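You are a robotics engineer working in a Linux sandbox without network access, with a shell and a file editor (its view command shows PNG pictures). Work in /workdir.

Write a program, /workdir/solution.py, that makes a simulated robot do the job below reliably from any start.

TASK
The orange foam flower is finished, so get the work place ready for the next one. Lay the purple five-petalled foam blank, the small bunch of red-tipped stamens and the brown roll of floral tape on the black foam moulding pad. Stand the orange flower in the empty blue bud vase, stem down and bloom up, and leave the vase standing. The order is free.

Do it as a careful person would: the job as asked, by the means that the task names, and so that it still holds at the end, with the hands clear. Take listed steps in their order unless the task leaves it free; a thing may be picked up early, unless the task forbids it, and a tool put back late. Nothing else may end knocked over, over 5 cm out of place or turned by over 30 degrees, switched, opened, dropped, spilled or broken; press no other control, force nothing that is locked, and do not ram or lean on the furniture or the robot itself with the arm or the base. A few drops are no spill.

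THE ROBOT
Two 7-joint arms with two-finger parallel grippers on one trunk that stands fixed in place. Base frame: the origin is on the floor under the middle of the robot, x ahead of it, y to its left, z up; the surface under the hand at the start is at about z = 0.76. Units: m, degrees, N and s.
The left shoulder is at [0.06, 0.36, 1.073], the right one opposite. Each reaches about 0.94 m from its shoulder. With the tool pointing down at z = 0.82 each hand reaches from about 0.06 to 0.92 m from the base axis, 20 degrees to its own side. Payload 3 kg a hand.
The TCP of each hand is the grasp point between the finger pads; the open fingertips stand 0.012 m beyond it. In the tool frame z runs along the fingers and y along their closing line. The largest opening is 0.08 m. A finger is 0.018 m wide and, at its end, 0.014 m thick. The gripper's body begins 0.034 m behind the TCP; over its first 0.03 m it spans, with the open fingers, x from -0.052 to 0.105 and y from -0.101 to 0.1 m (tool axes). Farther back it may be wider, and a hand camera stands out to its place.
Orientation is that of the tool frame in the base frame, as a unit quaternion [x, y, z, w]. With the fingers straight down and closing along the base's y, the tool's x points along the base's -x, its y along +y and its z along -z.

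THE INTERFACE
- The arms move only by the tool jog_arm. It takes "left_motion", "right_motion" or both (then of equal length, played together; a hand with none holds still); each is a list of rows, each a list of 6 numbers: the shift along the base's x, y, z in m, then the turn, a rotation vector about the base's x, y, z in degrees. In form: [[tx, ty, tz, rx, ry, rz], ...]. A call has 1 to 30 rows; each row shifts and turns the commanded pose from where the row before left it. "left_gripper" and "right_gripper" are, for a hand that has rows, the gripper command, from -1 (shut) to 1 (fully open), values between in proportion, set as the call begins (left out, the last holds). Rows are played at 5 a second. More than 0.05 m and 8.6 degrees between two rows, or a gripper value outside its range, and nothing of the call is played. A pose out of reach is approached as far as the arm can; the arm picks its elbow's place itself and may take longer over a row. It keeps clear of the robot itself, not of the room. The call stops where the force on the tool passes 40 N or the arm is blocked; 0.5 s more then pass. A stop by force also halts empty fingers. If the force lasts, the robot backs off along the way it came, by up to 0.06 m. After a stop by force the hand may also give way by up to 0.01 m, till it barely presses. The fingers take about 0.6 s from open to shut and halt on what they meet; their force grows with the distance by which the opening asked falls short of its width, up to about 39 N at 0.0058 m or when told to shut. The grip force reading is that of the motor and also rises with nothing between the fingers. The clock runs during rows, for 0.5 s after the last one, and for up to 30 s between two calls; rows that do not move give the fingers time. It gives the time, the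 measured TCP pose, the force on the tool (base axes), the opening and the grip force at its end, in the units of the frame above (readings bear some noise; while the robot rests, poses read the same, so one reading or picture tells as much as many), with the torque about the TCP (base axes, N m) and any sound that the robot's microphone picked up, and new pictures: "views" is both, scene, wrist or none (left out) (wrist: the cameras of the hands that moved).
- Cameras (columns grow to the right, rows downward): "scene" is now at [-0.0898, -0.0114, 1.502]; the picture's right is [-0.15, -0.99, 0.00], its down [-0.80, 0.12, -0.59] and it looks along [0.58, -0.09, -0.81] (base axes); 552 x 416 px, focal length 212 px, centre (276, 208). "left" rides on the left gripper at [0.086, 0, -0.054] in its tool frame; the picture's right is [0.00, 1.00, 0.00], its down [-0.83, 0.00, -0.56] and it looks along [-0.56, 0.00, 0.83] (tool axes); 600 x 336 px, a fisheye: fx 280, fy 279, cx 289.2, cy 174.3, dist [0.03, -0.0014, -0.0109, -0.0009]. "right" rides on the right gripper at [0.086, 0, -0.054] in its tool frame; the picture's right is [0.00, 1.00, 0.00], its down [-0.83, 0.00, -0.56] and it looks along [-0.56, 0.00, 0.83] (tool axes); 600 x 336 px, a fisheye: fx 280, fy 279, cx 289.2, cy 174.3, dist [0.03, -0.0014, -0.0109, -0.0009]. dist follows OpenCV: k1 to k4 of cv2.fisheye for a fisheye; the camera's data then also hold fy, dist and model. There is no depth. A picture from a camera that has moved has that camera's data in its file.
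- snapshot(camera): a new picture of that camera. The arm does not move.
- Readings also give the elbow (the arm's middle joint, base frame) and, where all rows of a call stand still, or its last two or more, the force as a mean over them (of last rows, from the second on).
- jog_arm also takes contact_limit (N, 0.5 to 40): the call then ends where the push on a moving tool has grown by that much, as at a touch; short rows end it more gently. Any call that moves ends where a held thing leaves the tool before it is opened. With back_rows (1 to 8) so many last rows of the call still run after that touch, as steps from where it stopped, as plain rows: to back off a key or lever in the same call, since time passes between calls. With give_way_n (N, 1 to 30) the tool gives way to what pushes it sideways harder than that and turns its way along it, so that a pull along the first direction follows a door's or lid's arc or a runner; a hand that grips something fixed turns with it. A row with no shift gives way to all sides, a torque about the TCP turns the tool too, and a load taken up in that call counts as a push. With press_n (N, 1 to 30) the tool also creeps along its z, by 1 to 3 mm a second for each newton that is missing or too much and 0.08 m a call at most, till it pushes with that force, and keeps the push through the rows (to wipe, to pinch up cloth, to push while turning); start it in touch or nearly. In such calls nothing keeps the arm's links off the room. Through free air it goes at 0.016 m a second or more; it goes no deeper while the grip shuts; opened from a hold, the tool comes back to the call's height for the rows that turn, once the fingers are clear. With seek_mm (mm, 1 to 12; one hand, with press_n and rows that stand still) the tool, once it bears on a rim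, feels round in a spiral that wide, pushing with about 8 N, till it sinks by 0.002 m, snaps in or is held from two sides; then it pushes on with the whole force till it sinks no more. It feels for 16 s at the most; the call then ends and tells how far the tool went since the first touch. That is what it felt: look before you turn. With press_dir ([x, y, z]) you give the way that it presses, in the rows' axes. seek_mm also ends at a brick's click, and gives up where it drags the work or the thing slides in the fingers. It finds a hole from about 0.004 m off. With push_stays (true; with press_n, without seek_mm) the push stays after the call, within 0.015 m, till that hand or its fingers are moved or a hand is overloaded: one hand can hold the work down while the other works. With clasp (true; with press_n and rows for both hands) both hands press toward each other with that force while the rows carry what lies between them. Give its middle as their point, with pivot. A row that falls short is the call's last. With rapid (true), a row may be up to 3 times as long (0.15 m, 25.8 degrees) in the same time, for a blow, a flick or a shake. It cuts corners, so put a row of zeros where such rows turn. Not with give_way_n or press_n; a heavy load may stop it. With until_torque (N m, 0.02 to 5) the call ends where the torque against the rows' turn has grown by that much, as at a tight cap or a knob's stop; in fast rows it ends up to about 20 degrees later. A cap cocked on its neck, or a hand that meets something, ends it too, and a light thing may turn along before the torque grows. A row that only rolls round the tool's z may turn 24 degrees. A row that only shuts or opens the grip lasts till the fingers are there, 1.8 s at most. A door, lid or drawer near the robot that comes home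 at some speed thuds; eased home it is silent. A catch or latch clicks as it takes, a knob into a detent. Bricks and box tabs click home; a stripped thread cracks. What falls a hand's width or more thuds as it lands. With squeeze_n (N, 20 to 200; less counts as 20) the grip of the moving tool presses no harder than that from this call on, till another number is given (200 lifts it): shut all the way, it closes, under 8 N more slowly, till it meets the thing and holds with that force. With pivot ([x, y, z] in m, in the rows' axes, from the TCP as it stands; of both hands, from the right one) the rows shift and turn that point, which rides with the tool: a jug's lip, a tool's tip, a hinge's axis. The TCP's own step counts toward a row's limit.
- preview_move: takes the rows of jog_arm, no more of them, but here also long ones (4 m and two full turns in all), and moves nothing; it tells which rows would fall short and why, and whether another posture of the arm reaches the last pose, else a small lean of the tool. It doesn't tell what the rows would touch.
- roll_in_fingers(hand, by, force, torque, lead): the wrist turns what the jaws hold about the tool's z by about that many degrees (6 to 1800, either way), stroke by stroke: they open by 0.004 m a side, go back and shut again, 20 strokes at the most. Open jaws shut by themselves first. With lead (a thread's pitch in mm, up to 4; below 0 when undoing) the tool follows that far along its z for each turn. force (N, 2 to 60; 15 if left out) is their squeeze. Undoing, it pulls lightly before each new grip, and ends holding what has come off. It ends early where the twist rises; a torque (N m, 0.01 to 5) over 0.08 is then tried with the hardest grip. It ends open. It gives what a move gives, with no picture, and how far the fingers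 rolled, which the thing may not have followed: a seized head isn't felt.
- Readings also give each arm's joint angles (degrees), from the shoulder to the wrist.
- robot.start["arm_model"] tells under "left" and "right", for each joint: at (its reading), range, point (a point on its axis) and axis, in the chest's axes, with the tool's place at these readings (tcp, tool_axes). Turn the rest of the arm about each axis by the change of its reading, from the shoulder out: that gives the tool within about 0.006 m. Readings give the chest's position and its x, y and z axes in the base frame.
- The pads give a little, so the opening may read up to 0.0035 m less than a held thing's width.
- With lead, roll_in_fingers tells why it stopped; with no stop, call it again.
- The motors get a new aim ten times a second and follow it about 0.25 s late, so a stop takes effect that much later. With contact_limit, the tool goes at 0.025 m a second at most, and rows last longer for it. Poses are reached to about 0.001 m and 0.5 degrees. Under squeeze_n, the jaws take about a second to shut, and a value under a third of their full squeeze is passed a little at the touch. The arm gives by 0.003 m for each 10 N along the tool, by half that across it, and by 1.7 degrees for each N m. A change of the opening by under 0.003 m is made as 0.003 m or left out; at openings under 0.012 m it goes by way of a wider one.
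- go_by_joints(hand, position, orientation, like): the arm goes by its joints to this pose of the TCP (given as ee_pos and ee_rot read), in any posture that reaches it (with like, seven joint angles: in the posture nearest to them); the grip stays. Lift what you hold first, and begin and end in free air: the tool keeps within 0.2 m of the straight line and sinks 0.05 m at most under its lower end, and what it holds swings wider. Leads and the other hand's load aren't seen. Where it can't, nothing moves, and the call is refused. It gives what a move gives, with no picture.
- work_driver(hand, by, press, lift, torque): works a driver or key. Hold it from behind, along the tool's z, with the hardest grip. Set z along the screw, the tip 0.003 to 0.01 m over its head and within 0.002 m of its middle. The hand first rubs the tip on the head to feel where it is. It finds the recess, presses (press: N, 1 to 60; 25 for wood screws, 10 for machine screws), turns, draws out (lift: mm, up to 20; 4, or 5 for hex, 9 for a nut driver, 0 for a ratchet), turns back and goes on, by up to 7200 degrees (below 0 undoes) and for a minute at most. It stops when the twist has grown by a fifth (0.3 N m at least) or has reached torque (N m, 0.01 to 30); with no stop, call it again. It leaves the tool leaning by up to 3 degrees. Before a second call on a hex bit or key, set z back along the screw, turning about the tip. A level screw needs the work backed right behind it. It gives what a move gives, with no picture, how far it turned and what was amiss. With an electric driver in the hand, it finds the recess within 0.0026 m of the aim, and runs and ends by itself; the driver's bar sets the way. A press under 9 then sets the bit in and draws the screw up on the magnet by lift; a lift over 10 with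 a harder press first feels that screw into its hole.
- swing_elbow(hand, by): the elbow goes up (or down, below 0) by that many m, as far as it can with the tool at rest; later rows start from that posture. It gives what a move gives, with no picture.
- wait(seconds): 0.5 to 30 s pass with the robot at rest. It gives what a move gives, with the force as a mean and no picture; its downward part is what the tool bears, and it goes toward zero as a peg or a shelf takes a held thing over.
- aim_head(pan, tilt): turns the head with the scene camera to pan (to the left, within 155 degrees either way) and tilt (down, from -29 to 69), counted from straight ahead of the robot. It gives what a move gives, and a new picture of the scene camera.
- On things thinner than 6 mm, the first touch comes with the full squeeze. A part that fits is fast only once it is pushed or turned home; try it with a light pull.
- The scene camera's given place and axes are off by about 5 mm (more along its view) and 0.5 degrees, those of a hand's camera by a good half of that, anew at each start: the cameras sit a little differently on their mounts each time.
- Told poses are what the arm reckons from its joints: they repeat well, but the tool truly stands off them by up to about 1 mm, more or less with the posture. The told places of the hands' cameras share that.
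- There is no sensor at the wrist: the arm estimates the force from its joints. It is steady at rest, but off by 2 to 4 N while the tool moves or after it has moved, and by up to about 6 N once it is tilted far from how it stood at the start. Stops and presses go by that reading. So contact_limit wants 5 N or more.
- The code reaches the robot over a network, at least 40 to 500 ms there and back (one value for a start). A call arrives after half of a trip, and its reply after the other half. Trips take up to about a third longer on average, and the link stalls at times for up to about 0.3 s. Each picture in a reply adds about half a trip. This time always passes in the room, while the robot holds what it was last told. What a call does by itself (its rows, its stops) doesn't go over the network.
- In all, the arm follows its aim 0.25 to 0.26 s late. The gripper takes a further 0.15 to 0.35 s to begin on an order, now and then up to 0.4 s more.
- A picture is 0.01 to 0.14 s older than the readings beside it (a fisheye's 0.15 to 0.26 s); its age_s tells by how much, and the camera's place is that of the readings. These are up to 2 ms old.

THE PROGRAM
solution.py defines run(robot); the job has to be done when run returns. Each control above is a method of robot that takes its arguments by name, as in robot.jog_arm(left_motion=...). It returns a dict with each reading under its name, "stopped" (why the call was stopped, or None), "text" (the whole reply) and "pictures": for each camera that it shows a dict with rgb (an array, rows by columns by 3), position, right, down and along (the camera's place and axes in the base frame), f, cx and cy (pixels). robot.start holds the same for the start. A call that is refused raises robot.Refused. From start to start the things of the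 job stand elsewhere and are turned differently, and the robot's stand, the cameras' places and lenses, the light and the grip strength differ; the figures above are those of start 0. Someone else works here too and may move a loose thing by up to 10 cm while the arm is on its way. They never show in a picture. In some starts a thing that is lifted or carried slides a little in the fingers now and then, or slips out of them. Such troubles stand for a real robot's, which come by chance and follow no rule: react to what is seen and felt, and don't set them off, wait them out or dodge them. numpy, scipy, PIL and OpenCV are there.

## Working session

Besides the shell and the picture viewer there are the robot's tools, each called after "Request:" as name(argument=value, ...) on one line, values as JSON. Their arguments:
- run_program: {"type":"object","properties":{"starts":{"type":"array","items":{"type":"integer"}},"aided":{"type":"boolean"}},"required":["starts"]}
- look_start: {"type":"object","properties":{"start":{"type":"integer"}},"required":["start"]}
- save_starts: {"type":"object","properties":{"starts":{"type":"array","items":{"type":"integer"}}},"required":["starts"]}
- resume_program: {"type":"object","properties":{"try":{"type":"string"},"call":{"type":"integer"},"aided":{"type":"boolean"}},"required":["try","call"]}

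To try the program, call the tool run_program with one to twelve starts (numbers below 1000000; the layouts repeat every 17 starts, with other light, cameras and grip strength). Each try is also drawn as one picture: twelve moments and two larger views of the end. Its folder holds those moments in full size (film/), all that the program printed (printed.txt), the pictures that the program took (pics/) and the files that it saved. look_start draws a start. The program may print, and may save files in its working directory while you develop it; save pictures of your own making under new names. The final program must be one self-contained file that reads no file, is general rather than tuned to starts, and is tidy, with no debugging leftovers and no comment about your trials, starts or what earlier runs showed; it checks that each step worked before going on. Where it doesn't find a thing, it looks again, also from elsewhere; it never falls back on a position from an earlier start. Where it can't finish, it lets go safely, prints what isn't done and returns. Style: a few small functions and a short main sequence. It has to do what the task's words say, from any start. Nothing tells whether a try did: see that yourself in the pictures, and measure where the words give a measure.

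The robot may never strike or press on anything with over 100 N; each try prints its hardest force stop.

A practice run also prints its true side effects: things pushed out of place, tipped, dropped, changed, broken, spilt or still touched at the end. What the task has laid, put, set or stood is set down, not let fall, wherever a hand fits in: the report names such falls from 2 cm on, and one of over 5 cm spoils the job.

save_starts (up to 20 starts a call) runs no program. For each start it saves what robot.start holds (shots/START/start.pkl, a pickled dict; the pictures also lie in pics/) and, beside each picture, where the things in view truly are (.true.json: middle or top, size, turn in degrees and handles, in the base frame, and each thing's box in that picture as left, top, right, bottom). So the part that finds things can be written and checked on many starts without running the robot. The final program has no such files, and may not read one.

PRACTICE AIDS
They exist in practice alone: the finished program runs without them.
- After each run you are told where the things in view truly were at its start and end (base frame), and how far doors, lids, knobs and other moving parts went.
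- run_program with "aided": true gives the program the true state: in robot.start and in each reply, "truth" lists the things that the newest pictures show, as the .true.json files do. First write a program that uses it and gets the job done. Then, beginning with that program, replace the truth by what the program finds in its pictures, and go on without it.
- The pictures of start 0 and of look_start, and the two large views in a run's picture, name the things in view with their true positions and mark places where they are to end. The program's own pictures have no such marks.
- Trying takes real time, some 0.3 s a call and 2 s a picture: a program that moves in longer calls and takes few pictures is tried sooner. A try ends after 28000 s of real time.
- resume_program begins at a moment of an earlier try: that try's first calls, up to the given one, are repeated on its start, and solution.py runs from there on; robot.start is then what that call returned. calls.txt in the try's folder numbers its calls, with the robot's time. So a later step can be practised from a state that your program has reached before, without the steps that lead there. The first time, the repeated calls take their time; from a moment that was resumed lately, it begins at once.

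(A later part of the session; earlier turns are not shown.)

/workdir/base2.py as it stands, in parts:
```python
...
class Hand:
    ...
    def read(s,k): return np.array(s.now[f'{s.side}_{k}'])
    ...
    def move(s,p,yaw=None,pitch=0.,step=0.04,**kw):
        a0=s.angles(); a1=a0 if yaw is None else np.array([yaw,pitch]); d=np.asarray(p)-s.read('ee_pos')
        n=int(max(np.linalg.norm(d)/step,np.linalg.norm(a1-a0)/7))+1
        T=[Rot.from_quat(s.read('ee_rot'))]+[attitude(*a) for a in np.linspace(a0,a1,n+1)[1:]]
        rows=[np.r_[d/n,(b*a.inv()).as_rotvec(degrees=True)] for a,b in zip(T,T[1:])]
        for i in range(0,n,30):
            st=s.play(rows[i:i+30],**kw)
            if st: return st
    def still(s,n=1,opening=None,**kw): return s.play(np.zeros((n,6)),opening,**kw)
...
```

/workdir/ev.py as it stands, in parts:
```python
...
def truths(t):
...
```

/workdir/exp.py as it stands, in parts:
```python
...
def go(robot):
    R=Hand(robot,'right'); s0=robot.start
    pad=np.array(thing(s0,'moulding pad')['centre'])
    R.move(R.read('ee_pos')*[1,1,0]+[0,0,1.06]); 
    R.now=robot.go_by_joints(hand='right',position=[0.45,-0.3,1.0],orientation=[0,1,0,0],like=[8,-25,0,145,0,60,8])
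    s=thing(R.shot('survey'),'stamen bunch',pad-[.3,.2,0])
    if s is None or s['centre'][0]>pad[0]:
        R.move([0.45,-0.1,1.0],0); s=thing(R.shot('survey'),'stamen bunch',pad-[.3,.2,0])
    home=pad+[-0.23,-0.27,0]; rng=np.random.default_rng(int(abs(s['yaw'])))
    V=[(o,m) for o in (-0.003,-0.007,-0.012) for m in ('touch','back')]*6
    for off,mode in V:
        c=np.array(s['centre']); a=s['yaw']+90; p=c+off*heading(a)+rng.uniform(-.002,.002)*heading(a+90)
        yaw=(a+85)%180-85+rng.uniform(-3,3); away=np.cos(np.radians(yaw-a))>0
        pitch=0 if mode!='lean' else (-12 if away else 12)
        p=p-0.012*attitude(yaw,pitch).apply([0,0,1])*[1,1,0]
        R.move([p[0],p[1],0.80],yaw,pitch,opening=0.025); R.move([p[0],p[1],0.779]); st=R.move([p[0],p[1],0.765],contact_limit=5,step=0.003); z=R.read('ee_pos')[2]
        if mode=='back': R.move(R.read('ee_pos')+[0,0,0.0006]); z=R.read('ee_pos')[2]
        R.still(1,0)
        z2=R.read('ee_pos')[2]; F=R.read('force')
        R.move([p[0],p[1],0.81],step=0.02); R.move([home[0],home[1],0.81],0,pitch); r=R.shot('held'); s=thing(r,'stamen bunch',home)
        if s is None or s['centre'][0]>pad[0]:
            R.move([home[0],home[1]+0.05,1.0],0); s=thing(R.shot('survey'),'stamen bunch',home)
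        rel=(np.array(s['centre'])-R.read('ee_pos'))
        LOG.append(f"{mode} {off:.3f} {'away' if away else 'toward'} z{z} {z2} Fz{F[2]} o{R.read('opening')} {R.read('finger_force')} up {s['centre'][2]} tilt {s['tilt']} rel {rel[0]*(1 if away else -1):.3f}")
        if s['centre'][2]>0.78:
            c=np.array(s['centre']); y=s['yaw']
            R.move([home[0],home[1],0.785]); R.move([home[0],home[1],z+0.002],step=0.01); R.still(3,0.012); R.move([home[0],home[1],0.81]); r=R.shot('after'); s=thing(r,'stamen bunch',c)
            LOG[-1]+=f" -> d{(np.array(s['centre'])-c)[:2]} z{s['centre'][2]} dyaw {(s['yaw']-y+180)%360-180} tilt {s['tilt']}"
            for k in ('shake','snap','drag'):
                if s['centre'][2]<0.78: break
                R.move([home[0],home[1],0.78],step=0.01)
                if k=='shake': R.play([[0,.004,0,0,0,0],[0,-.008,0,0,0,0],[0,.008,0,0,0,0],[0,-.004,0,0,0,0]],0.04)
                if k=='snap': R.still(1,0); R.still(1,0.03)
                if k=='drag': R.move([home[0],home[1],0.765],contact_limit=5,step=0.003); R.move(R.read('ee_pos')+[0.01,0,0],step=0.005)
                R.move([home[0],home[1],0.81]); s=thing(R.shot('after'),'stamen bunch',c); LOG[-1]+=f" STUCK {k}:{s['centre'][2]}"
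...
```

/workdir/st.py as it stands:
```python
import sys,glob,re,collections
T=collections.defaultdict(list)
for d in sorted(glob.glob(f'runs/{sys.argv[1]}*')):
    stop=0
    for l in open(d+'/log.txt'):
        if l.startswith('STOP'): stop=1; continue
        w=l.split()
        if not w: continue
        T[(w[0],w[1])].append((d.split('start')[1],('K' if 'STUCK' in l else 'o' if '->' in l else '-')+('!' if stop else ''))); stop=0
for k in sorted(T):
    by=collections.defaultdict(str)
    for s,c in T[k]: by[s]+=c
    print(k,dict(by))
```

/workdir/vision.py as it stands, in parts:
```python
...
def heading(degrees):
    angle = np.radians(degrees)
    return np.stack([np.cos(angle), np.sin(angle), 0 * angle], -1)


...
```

Request:
run_program(starts=[7,15,3], aided=true)

```text
start 7: the program ran to its end; ended at 418 s after 333 calls; force stops 3, the hardest at 40 N; side effects: none; picture: runs/010_start7/film.png
truly, at the start (base frame, m): floral tape roll middle [0.587, -0.28, 0.766], turned 35.0 degrees; moulding pad middle [0.807, -0.103, 0.766]; foam flower blank middle [0.6, -0.2, 0.76], its own corners [[0.576, -0.219, 0.76], [0.61, -0.228, 0.76], [0.63, -0.195, 0.76], [0.601, -0.171, 0.76]], 100% lying open; stamen bunch middle [0.529, -0.15, 0.763], turned 76.0 degrees; foam flower middle [0.628, 0.073, 0.775], turned -90.0 degrees; blue bud vase top [0.827, 0.078, 0.768], turned -180.0 degrees; foam leaf middle [0.736, 0.26, 0.764], its own corners [[0.725, 0.284, 0.764], [0.721, 0.242, 0.764], [0.742, 0.238, 0.764], [0.755, 0.277, 0.764]], 100% lying open; foam leaf middle [0.735, 0.362, 0.764], its own corners [[0.717, 0.38, 0.764], [0.727, 0.34, 0.764], [0.748, 0.343, 0.764], [0.747, 0.385, 0.764]], 100% lying open;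 blank tray middle [0.775, 0.31, 0.767], turned -90.0 degrees; foam flower blank middle [0.811, 0.31, 0.764], its own corners [[0.781, 0.306, 0.764], [0.805, 0.281, 0.764], [0.839, 0.299, 0.764], [0.827, 0.334, 0.764]], 100% lying open; foam flower blank middle [0.811, 0.384, 0.764], its own corners [[0.783, 0.396, 0.764], [0.791, 0.362, 0.764], [0.83, 0.36, 0.764], [0.837, 0.397, 0.764]], 100% lying open; foam flower blank middle [0.733, -0.255, 0.763], its own corners [[0.702, -0.256, 0.763], [0.724, -0.283, 0.763], [0.76, -0.269, 0.763], [0.752, -0.233, 0.763]], 100% lying open; bud vase middle [0.827, 0.078, 0.812], turned -180.0 degrees; ball tool middle [0.923, 0.29, 0.77], turned 90.0 degrees; iron middle [0.936, -0.336, 0.858], turned -63.0 degrees; sponge middle [0.755, -0.535, 0.776]
truly, at the end (base frame, m): floral tape roll middle [0.587, -0.28, 0.766], turned 35.0 degrees; moulding pad middle [0.807, -0.103, 0.766]; foam flower blank middle [0.6, -0.2, 0.76], its own corners [[0.576, -0.219, 0.76], [0.61, -0.228, 0.76], [0.63, -0.195, 0.76], [0.601, -0.171, 0.76]], 100% lying open; stamen bunch middle [0.57, -0.374, 0.763], turned 87.0 degrees; foam flower middle [0.628, 0.073, 0.775], turned -90.0 degrees; blue bud vase top [0.827, 0.078, 0.768], turned -180.0 degrees; foam flower blank middle [0.733, -0.255, 0.763], its own corners [[0.702, -0.256, 0.763], [0.724, -0.283, 0.763], [0.76, -0.269, 0.763], [0.752, -0.233, 0.763]], 100% lying open; sponge middle [0.755, -0.535, 0.776]; foam leaf middle [0.736, 0.26, 0.764], its own corners [[0.725, 0.284, 0.764], [0.721, 0.242, 0.764], [0.742, 0.238, 0.764], [0.755, 0.277, 0.764]], 100% lying open; art brush middle [0.695, -0.62, 0.765], turned -88.0 degrees; foam leaf middle [0.735, 0.362, 0.764], its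 own corners [[0.717, 0.38, 0.764], [0.727, 0.34, 0.764], [0.748, 0.343, 0.764], [0.747, 0.385, 0.764]], 100% lying open; blank tray middle [0.775, 0.31, 0.767], turned -90.0 degrees; foam flower blank middle [0.811, 0.31, 0.764], its own corners [[0.781, 0.306, 0.764], [0.805, 0.281, 0.764], [0.839, 0.299, 0.764], [0.827, 0.334, 0.764]], 100% lying open; foam flower blank middle [0.811, 0.384, 0.764], its own corners [[0.783, 0.396, 0.764], [0.791, 0.362, 0.764], [0.83, 0.36, 0.764], [0.837, 0.397, 0.764]], 100% lying open; iron middle [0.936, -0.336, 0.858], turned -63.0 degrees; index card middle [0.755, -0.675, 0.761], turned -93.0 degrees

start 15: the program ran to its end; ended at 383 s after 363 calls; force stops 17, the hardest at 40 N; side effects: none; picture: runs/010_start15/film.png
truly, at the start (base frame, m): floral tape roll middle [0.348, -0.216, 0.766], turned -30.0 degrees; moulding pad middle [0.657, -0.103, 0.766]; foam flower blank middle [0.45, -0.2, 0.76], its own corners [[0.426, -0.219, 0.76], [0.46, -0.228, 0.76], [0.48, -0.195, 0.76], [0.451, -0.171, 0.76]], 100% lying open; stamen bunch middle [0.419, -0.108, 0.763], turned -158.0 degrees; foam flower middle [0.478, 0.073, 0.775], turned -90.0 degrees; blue bud vase top [0.613, 0.055, 0.768], turned -154.0 degrees; iron middle [0.786, -0.336, 0.858], turned -63.0 degrees; foam flower blank middle [0.583, -0.255, 0.763], its own corners [[0.552, -0.256, 0.763], [0.574, -0.283, 0.763], [0.61, -0.269, 0.763], [0.602, -0.233, 0.763]], 100% lying open; sponge middle [0.605, -0.535, 0.776]; foam leaf middle [0.586, 0.26, 0.764], its own corners [[0.575, 0.283, 0.764], [0.571, 0.242, 0.764], [0.592, 0.237, 0.764], [0.605, 0.277, 0.764]], 100% lying open; bud vase middle [0.613, 0.055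, 0.812], turned -154.0 degrees; blank tray middle [0.625, 0.31, 0.767], turned -90.0 degrees; foam leaf middle [0.585, 0.362, 0.764], its own corners [[0.567, 0.38, 0.764], [0.577, 0.34, 0.764], [0.598, 0.343, 0.764], [0.597, 0.384, 0.764]], 100% lying open; cutting mat middle [0.725, -0.15, 0.761], turned -90.0 degrees; foam flower blank middle [0.661, 0.31, 0.764], its own corners [[0.631, 0.306, 0.764], [0.655, 0.281, 0.764], [0.689, 0.299, 0.764], [0.677, 0.334, 0.764]], 100% lying open; foam flower blank middle [0.661, 0.384, 0.764], its own corners [[0.633, 0.396, 0.764], [0.641, 0.362, 0.764], [0.68, 0.36, 0.764], [0.687, 0.396, 0.764]], 100% lying open
truly, at the end (base frame, m): floral tape roll middle [0.348, -0.216, 0.766], turned -30.0 degrees; moulding pad middle [0.657, -0.103, 0.766]; foam flower blank middle [0.45, -0.2, 0.76], its own corners [[0.426, -0.219, 0.76], [0.46, -0.228, 0.76], [0.48, -0.195, 0.76], [0.451, -0.171, 0.76]], 100% lying open; stamen bunch middle [0.436, -0.377, 0.763], turned -92.0 degrees; foam flower middle [0.478, 0.073, 0.775], turned -90.0 degrees; blue bud vase top [0.613, 0.055, 0.768], turned -154.0 degrees; foam flower blank middle [0.583, -0.255, 0.763], its own corners [[0.552, -0.256, 0.763], [0.574, -0.283, 0.763], [0.61, -0.269, 0.763], [0.602, -0.233, 0.763]], 100% lying open; sponge middle [0.605, -0.535, 0.776]; art brush middle [0.545, -0.62, 0.765], turned -88.0 degrees; foam leaf middle [0.586, 0.26, 0.764], its own corners [[0.575, 0.283, 0.764], [0.571, 0.242, 0.764], [0.592, 0.237, 0.764], [0.605, 0.277, 0.764]], 100% lying open; bud vase middle [0.613, 0.055, 0.812], turned -154.0 degrees; iron middle [0.786, -0.336, 0.858], turned -63.0 degrees; index card middle [0.605, -0.675, 0.761], turned -93.0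 degrees; blank tray middle [0.625, 0.31, 0.767], turned -90.0 degrees; foam leaf middle [0.585, 0.362, 0.764], its own corners [[0.567, 0.38, 0.764], [0.577, 0.34, 0.764], [0.598, 0.343, 0.764], [0.597, 0.384, 0.764]], 100% lying open; foam flower blank middle [0.661, 0.31, 0.764], its own corners [[0.631, 0.306, 0.764], [0.655, 0.281, 0.764], [0.689, 0.299, 0.764], [0.677, 0.334, 0.764]], 100% lying open

start 3: the program ran to its end; ended at 402 s after 369 calls; force stops 7, the hardest at 40 N; side effects: none; picture: runs/010_start3/film.png
truly, at the start (base frame, m): floral tape roll middle [0.457, -0.109, 0.766], turned -67.0 degrees; moulding pad middle [0.757, -0.103, 0.766]; foam flower blank middle [0.55, -0.2, 0.76], its own corners [[0.526, -0.219, 0.76], [0.56, -0.228, 0.76], [0.58, -0.195, 0.76], [0.551, -0.171, 0.76]], 100% lying open; stamen bunch middle [0.545, -0.425, 0.763], turned -161.0 degrees; foam flower middle [0.578, 0.073, 0.775], turned -90.0 degrees; blue bud vase top [0.719, 0.032, 0.768], turned 177.0 degrees; foam flower blank middle [0.683, -0.255, 0.763], its own corners [[0.652, -0.256, 0.763], [0.674, -0.283, 0.763], [0.71, -0.269, 0.763], [0.702, -0.233, 0.763]], 100% lying open; foam leaf middle [0.686, 0.26, 0.764], its own corners [[0.675, 0.283, 0.764], [0.671, 0.242, 0.764], [0.692, 0.237, 0.764], [0.705, 0.277, 0.764]], 100% lying open; bud vase middle [0.719, 0.032, 0.812], turned 177.0 degrees; foam flower blank middle [0.741, -0.06, 0.769], its own corners [[0.714, -0.048, 0.769], [0.722, -0.082, 0.769], [0.76, -0.084, 0.769], [0.768, -0.048, 0.769]], 100% lying open; iron middle [0.886, -0.336, 0.858], turned -63.0 degrees; blank tray middle [0.725, 0.31, 0.767], turned -90.0 degrees; foam leaf middle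 [0.685, 0.362, 0.764], its own corners [[0.667, 0.38, 0.764], [0.677, 0.34, 0.764], [0.698, 0.342, 0.764], [0.697, 0.384, 0.764]], 100% lying open; cutting mat middle [0.825, -0.15, 0.761], turned -90.0 degrees; foam flower blank middle [0.761, 0.31, 0.764], its own corners [[0.731, 0.306, 0.764], [0.755, 0.281, 0.764], [0.789, 0.299, 0.764], [0.777, 0.334, 0.764]], 100% lying open; sponge middle [0.705, -0.535, 0.776]
truly, at the end (base frame, m): floral tape roll middle [0.457, -0.109, 0.766], turned -67.0 degrees; moulding pad middle [0.757, -0.103, 0.766]; foam flower blank middle [0.55, -0.2, 0.76], its own corners [[0.526, -0.219, 0.76], [0.56, -0.228, 0.76], [0.58, -0.195, 0.76], [0.551, -0.171, 0.76]], 100% lying open; stamen bunch middle [0.542, -0.364, 0.763], turned -134.0 degrees; foam flower middle [0.578, 0.073, 0.775], turned -90.0 degrees; blue bud vase top [0.719, 0.032, 0.768], turned 177.0 degrees; foam flower blank middle [0.683, -0.255, 0.763], its own corners [[0.652, -0.256, 0.763], [0.674, -0.283, 0.763], [0.71, -0.269, 0.763], [0.702, -0.233, 0.763]], 100% lying open; sponge middle [0.705, -0.535, 0.776]; art brush middle [0.645, -0.62, 0.765], turned -88.0 degrees; foam leaf middle [0.686, 0.26, 0.764], its own corners [[0.675, 0.283, 0.764], [0.671, 0.242, 0.764], [0.692, 0.237, 0.764], [0.705, 0.277, 0.764]], 100% lying open; bud vase middle [0.719, 0.032, 0.812], turned 177.0 degrees; iron middle [0.886, -0.336, 0.858], turned -63.0 degrees; index card middle [0.705, -0.675, 0.761], turned -93.0 degrees; blank tray middle [0.725, 0.31, 0.767], turned -90.0 degrees; foam leaf middle [0.685, 0.362, 0.764], its own corners [[0.667, 0.38, 0.764], [0.677, 0.34, 0.764], [0.698, 0.342, 0.764], [0.697, 0.384, 0.764]], 100% lying open; cutting mat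 middle [0.825, -0.15, 0.761], turned -90.0 degrees
```

```bash
cd /workdir; ls runs | tail -4; python3 st.py 010; grep -h STUCK runs/010*/log.txt; head -30 runs/010_start15/log.txt | cut -c1-125
```

```text
009_start7
010_start15
010_start3
010_start7
('back', '-0.003') {'15': 'o--!--o', '3': 'ooo-o-', '7': '--!----'}
('back', '-0.007') {'15': 'o--o!--', '3': 'ooo-!--!', '7': 'o-oo-o'}
('back', '-0.012') {'15': '------', '3': '------', '7': '------'}
('touch', '-0.003') {'15': 'o-!ooo-!', '3': 'ooooo-', '7': '--!---o'}
('touch', '-0.007') {'15': 'ooo-oo', '3': 'o-ooo-!', '7': 'ooooo-!'}
('touch', '-0.012') {'15': '----o-', '3': '------', '7': '------'}
touch -0.003 away z0.7725 0.7726 Fz0.9 o0.0 38.5 up 0.801 tilt 3 rel 0.003 -> d[ 0.    -0.003] z0.763 dyaw -8.0 tilt 2
back -0.003 away z0.7725 0.7725 Fz1.1 o0.0 40.3 up 0.801 tilt 3 rel 0.002 -> d[ 0.    -0.002] z0.763 dyaw -7.0 tilt 2
touch -0.007 away z0.7725 0.7725 Fz0.4 o0.0 41.9 up 0.801 tilt 2 rel 0.007 -> d[0. 0.] z0.763 dyaw -1.0 tilt 2
back -0.007 away z0.7726 0.7727 Fz-0.5 o0.0 41.4 up 0.8 tilt 3 rel 0.006 -> d[0. 0.] z0.763 dyaw 0.0 tilt 2
touch -0.012 away z0.7725 0.7732 Fz0.7 o0.0 32.6 up 0.763 tilt 2 rel 0.007
back -0.012 away z0.7726 0.7734 Fz0.4 o0.0 32.1 up 0.763 tilt 2 rel 0.007
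STOP stopped in row 1 (right hand): the force on the tool passed its limit at 40 N (the readings are from after the stop); th
touch -0.003 away z0.7725 0.7744 Fz1.2 o0.0 32.2 up 0.763 tilt 2 rel 0.007
back -0.003 away z0.7723 0.7746 Fz3.2 o0.0 32.5 up 0.763 tilt 2 rel 0.008
touch -0.007 away z0.7725 0.7725 Fz0.8 o0.0 40.1 up 0.801 tilt 3 rel 0.005 -> d[-0.001 -0.001] z0.763 dyaw -4.0 tilt 2
back -0.007 away z0.7725 0.7734 Fz0.9 o0.0 32.7 up 0.763 tilt 2 rel 0.009
touch -0.012 away z0.7725 0.7731 Fz2.2 o0.0 32.0 up 0.763 tilt 2 rel 0.009
back -0.012 away z0.7724 0.7734 Fz2.0 o0.0 32.1 up 0.763 tilt 2 rel 0.009
touch -0.003 away z0.7723 0.7724 Fz0.1 o0.0 40.9 up 0.801 tilt 1 rel 0.003 -> d[ 0.    -0.002] z0.763 dyaw -8.0 tilt 2
STOP stopped in row 1 (right hand): the force on the tool passed its limit at 40 N (the readings are from after the stop); th
back -0.003 away z0.773 0.7744 Fz1.6 o0.0 32.4 up 0.763 tilt 2 rel 0.002
touch -0.007 away z0.7725 0.7726 Fz-0.4 o0.0 41.5 up 0.801 tilt 3 rel 0.007 -> d[0.    0.001] z0.763 dyaw 0.0 tilt 2
back -0.007 away z0.7725 0.7739 Fz1.5 o0.0 32.7 up 0.763 tilt 2 rel 0.008
touch -0.012 away z0.7723 0.773 Fz1.4 o0.0 32.8 up 0.763 tilt 2 rel 0.009
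back -0.012 away z0.7737 0.7733 Fz0.6 o0.0 32.5 up 0.763 tilt 2 rel 0.008
touch -0.003 away z0.7724 0.7724 Fz0.8 o0.0 40.2 up 0.8 tilt 2 rel 0.003 -> d[ 0.    -0.002] z0.763 dyaw -10.0 tilt 2
back -0.003 away z0.7737 0.7744 Fz2.4 o0.0 33.4 up 0.763 tilt 2 rel 0.004
touch -0.007 away z0.7724 0.7725 Fz1.8 o0.0 41.6 up 0.801 tilt 1 rel 0.006
STOP stopped in row 1 (right hand): the held thing left the tool; the commanded pose is now the measured one -> d[-0.002 -0.0
back -0.007 away z0.7724 0.7723 Fz0.8 o0.0 41.9 up 0.802 tilt 5 rel 0.008 -> d[-0.001 -0.001] z0.763 dyaw 0.0 tilt 2
touch -0.012 away z0.7723 0.7731 Fz1.0 o0.0 32.6 up 0.763 tilt 2 rel 0.007
back -0.012 away z0.7724 0.7731 Fz0.8 o0.0 32.4 up 0.763 tilt 2 rel 0.009
touch -0.003 away z0.7723 0.7723 Fz0.3 o0.0 40.6 up 0.8 tilt 3 rel 0.002 -> d[ 0.    -0.002] z0.763 dyaw -5.0 tilt 2
back -0.003 away z0.7725 0.7744 Fz2.7 o0.0 32.5 up 0.763 tilt 2 rel 0.003
touch -0.007 away z0.7726 0.7726 Fz-0.1 o0.0 41.4 up 0.8 tilt 3 rel 0.006 -> d[0.    0.001] z0.763 dyaw 0.0 tilt 2
```

```bash
cd /workdir; python3 - <<'EOF'
s=open('/workdir/exp.py').read()
s=s.replace("V=[(o,m) for o in (-0.003,-0.007,-0.012) for m in ('touch','back')]*6","V=[(o,m) for o in (0.022,0.028) for m in ('0.026','0.023','0.018')]*4")
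s=s.replace("opening=0.025); R.move([p[0],p[1],0.779])","opening=0.042); R.move([p[0],p[1],0.779])")
s=s.replace("        R.still(1,0)\n        z2","        R.still(3,float(mode))\n        z2")
s=s.replace("R.still(3,0.012)","R.still(3,0.038)")
open('/workdir/exp.py','w').write(s)
EOF
grep -n "float(mode)" exp.py; cat base2.py exp.py > solution.py
```

```text
22:        R.still(3,float(mode))
```

Request:
run_program(starts=[7,15], aided=true)

```text
start 7: the program ran to its end; ended at 380 s after 303 calls; force stops 4, the hardest at 40 N; side effects: none; picture: runs/011_start7/film.png
truly, at the start (base frame, m): floral tape roll middle [0.587, -0.28, 0.766], turned 35.0 degrees; moulding pad middle [0.807, -0.103, 0.766]; foam flower blank middle [0.6, -0.2, 0.76], its own corners [[0.576, -0.219, 0.76], [0.61, -0.228, 0.76], [0.63, -0.195, 0.76], [0.601, -0.171, 0.76]], 100% lying open; stamen bunch middle [0.529, -0.15, 0.763], turned 76.0 degrees; foam flower middle [0.628, 0.073, 0.775], turned -90.0 degrees; blue bud vase top [0.827, 0.078, 0.768], turned -180.0 degrees; foam leaf middle [0.736, 0.26, 0.764], its own corners [[0.725, 0.284, 0.764], [0.721, 0.242, 0.764], [0.742, 0.238, 0.764], [0.755, 0.277, 0.764]], 100% lying open; foam leaf middle [0.735, 0.362, 0.764], its own corners [[0.717, 0.38, 0.764], [0.727, 0.34, 0.764], [0.748, 0.343, 0.764], [0.747, 0.385, 0.764]], 100% lying open; blank tray middle [0.775, 0.31, 0.767], turned -90.0 degrees; foam flower blank middle [0.811, 0.31, 0.764], its own corners [[0.781, 0.306, 0.764], [0.805, 0.281, 0.764], [0.839, 0.299, 0.764], [0.827, 0.334, 0.764]], 100% lying open; foam flower blank middle [0.811, 0.384, 0.764], its own corners [[0.783, 0.396, 0.764], [0.791, 0.362, 0.764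], [0.83, 0.36, 0.764], [0.837, 0.397, 0.764]], 100% lying open; foam flower blank middle [0.733, -0.255, 0.763], its own corners [[0.702, -0.256, 0.763], [0.724, -0.283, 0.763], [0.76, -0.269, 0.763], [0.752, -0.233, 0.763]], 100% lying open; bud vase middle [0.827, 0.078, 0.812], turned -180.0 degrees; ball tool middle [0.923, 0.29, 0.77], turned 90.0 degrees; iron middle [0.936, -0.336, 0.858], turned -63.0 degrees; sponge middle [0.755, -0.535, 0.776]
truly, at the end (base frame, m): floral tape roll middle [0.587, -0.28, 0.766], turned 35.0 degrees; moulding pad middle [0.807, -0.103, 0.766]; foam flower blank middle [0.6, -0.2, 0.76], its own corners [[0.576, -0.219, 0.76], [0.61, -0.228, 0.76], [0.63, -0.195, 0.76], [0.601, -0.171, 0.76]], 100% lying open; stamen bunch middle [0.548, -0.374, 0.763], turned -89.0 degrees; foam flower middle [0.628, 0.073, 0.775], turned -90.0 degrees; blue bud vase top [0.827, 0.078, 0.768], turned -180.0 degrees; foam flower blank middle [0.733, -0.255, 0.763], its own corners [[0.702, -0.256, 0.763], [0.724, -0.283, 0.763], [0.76, -0.269, 0.763], [0.752, -0.233, 0.763]], 100% lying open; sponge middle [0.755, -0.535, 0.776]; foam leaf middle [0.736, 0.26, 0.764], its own corners [[0.725, 0.284, 0.764], [0.721, 0.242, 0.764], [0.742, 0.238, 0.764], [0.755, 0.277, 0.764]], 100% lying open; art brush middle [0.695, -0.62, 0.765], turned -88.0 degrees; foam leaf middle [0.735, 0.362, 0.764], its own corners [[0.717, 0.38, 0.764], [0.727, 0.34, 0.764], [0.748, 0.343, 0.764], [0.747, 0.385, 0.764]], 100% lying open; blank tray middle [0.775, 0.31, 0.767], turned -90.0 degrees; foam flower blank middle [0.811, 0.31, 0.764], its own corners [[0.781, 0.306, 0.764], [0.805, 0.281, 0.764], [0.839, 0.299, 0.764], [0.827, 0.334, 0.764]], 100%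 lying open; foam flower blank middle [0.811, 0.384, 0.764], its own corners [[0.783, 0.396, 0.764], [0.791, 0.362, 0.764], [0.83, 0.36, 0.764], [0.837, 0.397, 0.764]], 100% lying open; iron middle [0.936, -0.336, 0.858], turned -63.0 degrees; index card middle [0.755, -0.675, 0.761], turned -93.0 degrees

start 15: the program ran to its end; ended at 331 s after 309 calls; force stops 4, the hardest at 40 N; side effects: none; picture: runs/011_start15/film.png
truly, at the start (base frame, m): floral tape roll middle [0.348, -0.216, 0.766], turned -30.0 degrees; moulding pad middle [0.657, -0.103, 0.766]; foam flower blank middle [0.45, -0.2, 0.76], its own corners [[0.426, -0.219, 0.76], [0.46, -0.228, 0.76], [0.48, -0.195, 0.76], [0.451, -0.171, 0.76]], 100% lying open; stamen bunch middle [0.419, -0.108, 0.763], turned -158.0 degrees; foam flower middle [0.478, 0.073, 0.775], turned -90.0 degrees; blue bud vase top [0.613, 0.055, 0.768], turned -154.0 degrees; iron middle [0.786, -0.336, 0.858], turned -63.0 degrees; foam flower blank middle [0.583, -0.255, 0.763], its own corners [[0.552, -0.256, 0.763], [0.574, -0.283, 0.763], [0.61, -0.269, 0.763], [0.602, -0.233, 0.763]], 100% lying open; sponge middle [0.605, -0.535, 0.776]; foam leaf middle [0.586, 0.26, 0.764], its own corners [[0.575, 0.283, 0.764], [0.571, 0.242, 0.764], [0.592, 0.237, 0.764], [0.605, 0.277, 0.764]], 100% lying open; bud vase middle [0.613, 0.055, 0.812], turned -154.0 degrees; blank tray middle [0.625, 0.31, 0.767], turned -90.0 degrees; foam leaf middle [0.585, 0.362, 0.764], its own corners [[0.567, 0.38, 0.764], [0.577, 0.34, 0.764], [0.598, 0.343, 0.764], [0.597, 0.384, 0.764]], 100% lying open; cutting mat middle [0.725, -0.15, 0.761], turned -90.0 degrees; foam flower blank middle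 [0.661, 0.31, 0.764], its own corners [[0.631, 0.306, 0.764], [0.655, 0.281, 0.764], [0.689, 0.299, 0.764], [0.677, 0.334, 0.764]], 100% lying open; foam flower blank middle [0.661, 0.384, 0.764], its own corners [[0.633, 0.396, 0.764], [0.641, 0.362, 0.764], [0.68, 0.36, 0.764], [0.687, 0.396, 0.764]], 100% lying open
truly, at the end (base frame, m): floral tape roll middle [0.348, -0.216, 0.766], turned -30.0 degrees; moulding pad middle [0.657, -0.103, 0.766]; foam flower blank middle [0.45, -0.2, 0.76], its own corners [[0.426, -0.219, 0.76], [0.46, -0.228, 0.76], [0.48, -0.195, 0.76], [0.451, -0.171, 0.76]], 100% lying open; stamen bunch middle [0.399, -0.373, 0.763], turned -92.0 degrees; foam flower middle [0.478, 0.073, 0.775], turned -90.0 degrees; blue bud vase top [0.613, 0.055, 0.768], turned -154.0 degrees; foam flower blank middle [0.583, -0.255, 0.763], its own corners [[0.552, -0.256, 0.763], [0.574, -0.283, 0.763], [0.61, -0.269, 0.763], [0.602, -0.233, 0.763]], 100% lying open; sponge middle [0.605, -0.535, 0.776]; art brush middle [0.545, -0.62, 0.765], turned -88.0 degrees; foam leaf middle [0.586, 0.26, 0.764], its own corners [[0.575, 0.283, 0.764], [0.571, 0.242, 0.764], [0.592, 0.237, 0.764], [0.605, 0.277, 0.764]], 100% lying open; bud vase middle [0.613, 0.055, 0.812], turned -154.0 degrees; iron middle [0.786, -0.336, 0.858], turned -63.0 degrees; index card middle [0.605, -0.675, 0.761], turned -93.0 degrees; blank tray middle [0.625, 0.31, 0.767], turned -90.0 degrees; foam leaf middle [0.585, 0.362, 0.764], its own corners [[0.567, 0.38, 0.764], [0.577, 0.34, 0.764], [0.598, 0.343, 0.764], [0.597, 0.384, 0.764]], 100% lying open; foam flower blank middle [0.661, 0.31, 0.764], its own corners [[0.631, 0.306, 0.764], [0.655, 0.281, 0.764],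 [0.689, 0.299, 0.764], [0.677, 0.334, 0.764]], 100% lying open
```

```bash
cd /workdir; python3 st.py 011; cat runs/011*/log.txt | grep -v '^STOP' | sort | cut -c1-140 | awk '{$4="";print}'
```

```text
('0.018', '0.022') {'15': 'oooo', '7': 'oooo'}
('0.018', '0.028') {'15': 'oooo', '7': 'oooo'}
('0.023', '0.022') {'15': 'oooo', '7': 'oo-!o'}
('0.023', '0.028') {'15': 'oooo', '7': 'oooo'}
('0.026', '0.022') {'15': 'oo!o-!', '7': 'ooo-!'}
('0.026', '0.028') {'15': 'oooo', '7': 'oooo'}
0.018 0.022 away  0.7723 Fz0.9 o0.0262 31.8 up 0.801 tilt 4 rel -0.022 -> d[0.001 0. ] z0.763 dyaw 0.0 tilt 2
0.018 0.022 away  0.7727 Fz0.7 o0.0257 40.4 up 0.8 tilt 0 rel -0.023 -> d[0.001 0. ] z0.763 dyaw 0.0 tilt 2
0.018 0.022 away  0.7724 Fz-0.5 o0.0261 36.0 up 0.8 tilt 4 rel -0.024 -> d[-0.001 -0.001] z0.763 dyaw -1.0 tilt 2
0.018 0.022 away  0.7727 Fz0.4 o0.0261 36.0 up 0.8 tilt 2 rel -0.023 -> d[0. 0.001] z0.763 dyaw 0.0 tilt 2
0.018 0.022 away  0.7727 Fz-0.2 o0.0257 40.1 up 0.8 tilt 3 rel -0.021 -> d[-0.001 0.001] z0.763 dyaw 0.0 tilt 2
0.018 0.022 toward  0.7724 Fz1.4 o0.0262 32.2 up 0.8 tilt 1 rel -0.022 -> d[0.001 0. ] z0.763 dyaw 0.0 tilt 2
0.018 0.022 toward  0.7723 Fz1.0 o0.0262 31.3 up 0.801 tilt 1 rel -0.023 -> d[-0.001 0.001] z0.763 dyaw 0.0 tilt 2
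0.018 0.022 toward  0.7723 Fz2.4 o0.0262 31.8 up 0.8 tilt 2 rel -0.022 -> d[0. 0.001] z0.763 dyaw 0.0 tilt 2
0.018 0.028 away  0.7723 Fz1.3 o0.0262 31.6 up 0.801 tilt 7 rel -0.029 -> d[ 0. -0.001] z0.763 dyaw 0.0 tilt 2
0.018 0.028 away  0.7724 Fz-0.6 o0.0261 35.0 up 0.8 tilt 4 rel -0.028 -> d[0.001 0. ] z0.763 dyaw 0.0 tilt 2
0.018 0.028 away  0.7724 Fz0.5 o0.0257 35.3 up 0.801 tilt 2 rel -0.028 -> d[0. 0.] z0.763 dyaw 0.0 tilt 2
0.018 0.028 away  0.7725 Fz0.2 o0.0261 35.8 up 0.8 tilt 4 rel -0.028 -> d[-0.001 0. ] z0.763 dyaw 0.0 tilt 2
0.018 0.028 away  0.7726 Fz0.2 o0.0257 40.4 up 0.8 tilt 5 rel -0.029 -> d[ 0.001 -0.001] z0.763 dyaw 0.0 tilt 2
0.018 0.028 toward  0.7724 Fz2.5 o0.0262 31.1 up 0.801 tilt 1 rel -0.029 -> d[-0.001 -0.001] z0.763 dyaw 0.0 tilt 2
0.018 0.028 toward  0.7724 Fz2.4 o0.0262 32.0 up 0.801 tilt 4 rel -0.028 -> d[0. 0.] z0.763 dyaw 0.0 tilt 2
0.018 0.028 toward  0.7725 Fz2.2 o0.0262 31.2 up 0.8 tilt 1 rel -0.028 -> d[-0.001 0.001] z0.763 dyaw 1.0 tilt 2
0.023 0.022 away  0.7723 Fz1.5 o0.0266 18.1 up 0.801 tilt 1 rel -0.022 -> d[0. 0.] z0.763 dyaw 0.0 tilt 2
0.023 0.022 away  0.7724 Fz1.5 o0.0264 20.3 up 0.8 tilt 3 rel -0.022 -> d[-0.001 0. ] z0.763 dyaw 0.0 tilt 2
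0.023 0.022 away  0.7725 Fz0.3 o0.0267 20.5 up 0.801 tilt 4 rel -0.023 -> d[ 0. -0.001] z0.763 dyaw 0.0 tilt 2
0.023 0.022 away  0.7727 Fz0.4 o0.0264 20.0 up 0.8 tilt 7 rel -0.022 -> d[ 0.001 -0.001] z0.763 dyaw 0.0 tilt 2
0.023 0.022 away  0.7725 Fz-0.1 o0.0264 24.2 up 0.8 tilt 1 rel -0.022 -> d[-0.001 -0.001] z0.763 dyaw 0.0 tilt 2
0.023 0.022 toward  0.7721 Fz-0.8 o0.0217 0.0 up 0.763 tilt 2 rel -0.019
0.023 0.022 toward  0.7722 Fz2.1 o0.0266 18.6 up 0.801 tilt 2 rel -0.022 -> d[0. 0.] z0.763 dyaw 0.0 tilt 2
0.023 0.022 toward  0.7724 Fz1.4 o0.0266 18.0 up 0.801 tilt 4 rel -0.022 -> d[-0.001 0. ] z0.763 dyaw 0.0 tilt 2
0.023 0.028 away  0.7725 Fz-0.1 o0.0267 20.7 up 0.8 tilt 4 rel -0.029 -> d[-0.001 0. ] z0.763 dyaw 0.0 tilt 2
0.023 0.028 away  0.7725 Fz-0.9 o0.0264 23.9 up 0.801 tilt 3 rel -0.028 -> d[-0.001 -0.001] z0.763 dyaw 0.0 tilt 2
0.023 0.028 away  0.7725 Fz0.0 o0.0264 24.5 up 0.801 tilt 0 rel -0.029 -> d[-0.002 0. ] z0.763 dyaw 0.0 tilt 2
0.023 0.028 away  0.7725 Fz4.1 o0.0266 18.3 up 0.8 tilt 1 rel -0.029 -> d[0.001 0.001] z0.763 dyaw 0.0 tilt 2
0.023 0.028 away  0.7727 Fz0.9 o0.0264 20.8 up 0.8 tilt 5 rel -0.028 -> d[-0.001 -0.001] z0.763 dyaw 0.0 tilt 2
0.023 0.028 toward  0.7722 Fz0.7 o0.0266 18.6 up 0.801 tilt 1 rel -0.027 -> d[ 0. -0.001] z0.763 dyaw 0.0 tilt 2
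0.023 0.028 toward  0.7724 Fz0.8 o0.0266 18.4 up 0.801 tilt 5 rel -0.028 -> d[ 0. -0.001] z0.763 dyaw 0.0 tilt 2
0.023 0.028 toward  0.7725 Fz-0.2 o0.0266 17.8 up 0.8 tilt 3 rel -0.028 -> d[0. 0.] z0.763 dyaw 0.0 tilt 2
0.026 0.022 away  0.7724 Fz0.1 o0.0264 20.5 up 0.8 tilt 2 rel -0.022 -> d[-0.001 0. ] z0.763 dyaw 0.0 tilt 2
0.026 0.022 away  0.7724 Fz14.7 o0.0337 0.1 up 0.763 tilt 2 rel -0.028
0.026 0.022 away  0.7725 Fz0.6 o0.0257 38.7 up 0.8 tilt 3 rel -0.021 -> d[-0.001 0. ] z0.763 dyaw 0.0 tilt 2
0.026 0.022 away  0.7726 Fz-0.1 o0.0264 20.2 up 0.8 tilt 2 rel -0.023 -> d[0.001 0.001] z0.763 dyaw 0.0 tilt 2
0.026 0.022 toward  0.7721 Fz0.7 o0.0266 17.6 up 0.801 tilt 1 rel -0.021 -> d[-0.001 0. ] z0.763 dyaw 0.0 tilt 2
0.026 0.022 toward  0.7721 Fz0.7 o0.0266 17.9 up 0.801 tilt 6 rel -0.023 -> d[0. 0.] z0.763 dyaw 0.0 tilt 2
0.026 0.022 toward  0.7723 Fz0.3 o0.0248 1.9 up 0.763 tilt 2 rel -0.010
0.026 0.022 toward  0.7722 Fz2.0 o0.0266 18.3 up 0.801 tilt 1 rel -0.022 -> d[0. 0.] z0.763 dyaw 1.0 tilt 2
0.026 0.028 away  0.7722 Fz0.2 o0.0267 20.3 up 0.8 tilt 1 rel -0.027 -> d[0. 0.001] z0.763 dyaw 0.0 tilt 2
0.026 0.028 away  0.7723 Fz3.1 o0.0266 18.4 up 0.8 tilt 4 rel -0.028 -> d[-0.001 0. ] z0.763 dyaw 0.0 tilt 2
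0.026 0.028 away  0.7728 Fz0.3 o0.0267 20.4 up 0.8 tilt 8 rel -0.029 -> d[-0.001 0.001] z0.763 dyaw 0.0 tilt 2
0.026 0.028 away  0.7727 Fz0.4 o0.0267 20.4 up 0.8 tilt 7 rel -0.029 -> d[0. 0.] z0.763 dyaw 0.0 tilt 2
0.026 0.028 away  0.7727 Fz-0.5 o0.0267 20.4 up 0.799 tilt 2 rel -0.027 -> d[ 0.001 -0.001] z0.763 dyaw 0.0 tilt 2
0.026 0.028 toward  0.7722 Fz0.2 o0.0266 17.8 up 0.801 tilt 2 rel -0.028 -> d[-0.001 0. ] z0.763 dyaw 0.0 tilt 2
0.026 0.028 toward  0.7724 Fz1.3 o0.0269 17.7 up 0.8 tilt 2 rel -0.028 -> d[0.001 0. ] z0.763 dyaw -1.0 tilt 2
0.026 0.028 toward  0.7725 Fz1.3 o0.0266 18.0 up 0.801 tilt 6 rel -0.028 -> d[ 0. -0.001] z0.763 dyaw 0.0 tilt 2
```

```bash
cd /workdir; python3 - <<'EOF'
import pickle,json,glob,numpy as np,ev,vision as V
s=pickle.load(open('shots/0/start.pkl','rb'))
for h in('left','right'): print(h,s['arm_model'][h]['range'])
for k in range(17):
    T={}
    for f in glob.glob(f'shots/{k}/pics/*.true.json'): T.update(ev.truths(json.load(open(f))['things']))
    g=T['stamens'][:2]+0.019*V.heading(T['stamens'][2])[:2] if 'stamens' in T else None
    d=lambda a,b: round(float(np.linalg.norm(a[:2]-b[:2])),3)
    print(k,'pad',T['pad'].round(3),'tape-blank',d(T['tape'],T['blank']) if 'tape' in T and 'blank' in T else None,'fan-tape',d(g,T['tape']) if g is not None and 'tape' in T else None,'fan-blank',d(g,T['blank']) if g is not None and 'blank' in T else None,'vase-pad',(T['vase']-T['pad'])[:2].round(3) if 'vase' in T else None)
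EOF
```

```text
left [[-164.0, 164.0], [-99.0, 99.0], [-164.0, 164.0], [6.0, 174.0], [-164.0, 164.0], [-33.0, 179.0], [-209.0, 119.0]]
right [[-164.0, 164.0], [-99.0, 99.0], [-164.0, 164.0], [6.0, 174.0], [-164.0, 164.0], [-33.0, 179.0], [-209.0, 119.0]]
0 pad [ 0.76 -0.    5.19] tape-blank 0.121 fan-tape 0.428 fan-blank 0.313 vase-pad [0.01 0.15]
1 pad [ 0.76 -0.05  5.19] tape-blank 0.146 fan-tape 0.197 fan-blank 0.134 vase-pad [-0.04  0.19]
2 pad [0.71 0.05 5.19] tape-blank 0.09 fan-tape 0.35 fan-blank 0.318 vase-pad [0.   0.23]
3 pad [ 0.76 -0.1   5.19] tape-blank 0.13 fan-tape 0.355 fan-blank 0.251 vase-pad [-0.04  0.14]
4 pad [ 0.71 -0.    5.19] tape-blank 0.147 fan-tape 0.109 fan-blank 0.136 vase-pad None
5 pad [ 0.76 -0.1   5.19] tape-blank 0.26 fan-tape 0.553 fan-blank 0.322 vase-pad [-0.02  0.16]
6 pad [ 0.81 -0.15  5.19] tape-blank 0.111 fan-tape 0.311 fan-blank 0.287 vase-pad [0.02 0.2 ]
7 pad [ 0.81 -0.1   5.19] tape-blank 0.081 fan-tape 0.16 fan-blank 0.112 vase-pad [0.02 0.18]
8 pad [ 0.76 -0.1   5.19] tape-blank 0.203 fan-tape 0.236 fan-blank 0.169 vase-pad [-0.    0.16]
9 pad [ 0.76 -0.1   5.19] tape-blank 0.142 fan-tape 0.205 fan-blank 0.109 vase-pad [0.01 0.13]
10 pad [ 0.76 -0.05  5.19] tape-blank 0.143 fan-tape 0.312 fan-blank 0.215 vase-pad [0.01 0.15]
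11 pad [ 0.81 -0.15  5.19] tape-blank 0.085 fan-tape 0.299 fan-blank 0.226 vase-pad [-0.05  0.16]
12 pad [ 0.76 -0.    5.19] tape-blank 0.202 fan-tape 0.429 fan-blank 0.266 vase-pad [-0.04  0.15]
13 pad [ 0.81 -0.15  5.19] tape-blank 0.187 fan-tape 0.343 fan-blank 0.206 vase-pad [-0.01  0.2 ]
14 pad [ 0.71 -0.05  5.19] tape-blank 0.123 fan-tape 0.117 fan-blank 0.051 vase-pad [-0.01  0.13]
15 pad [ 0.66 -0.1   5.19] tape-blank 0.103 fan-tape 0.116 fan-blank 0.07 vase-pad [-0.04  0.16]
16 pad [ 0.66 -0.1   5.19] tape-blank 0.135 fan-tape 0.154 fan-blank 0.132 vase-pad [-0.02  0.23]
```

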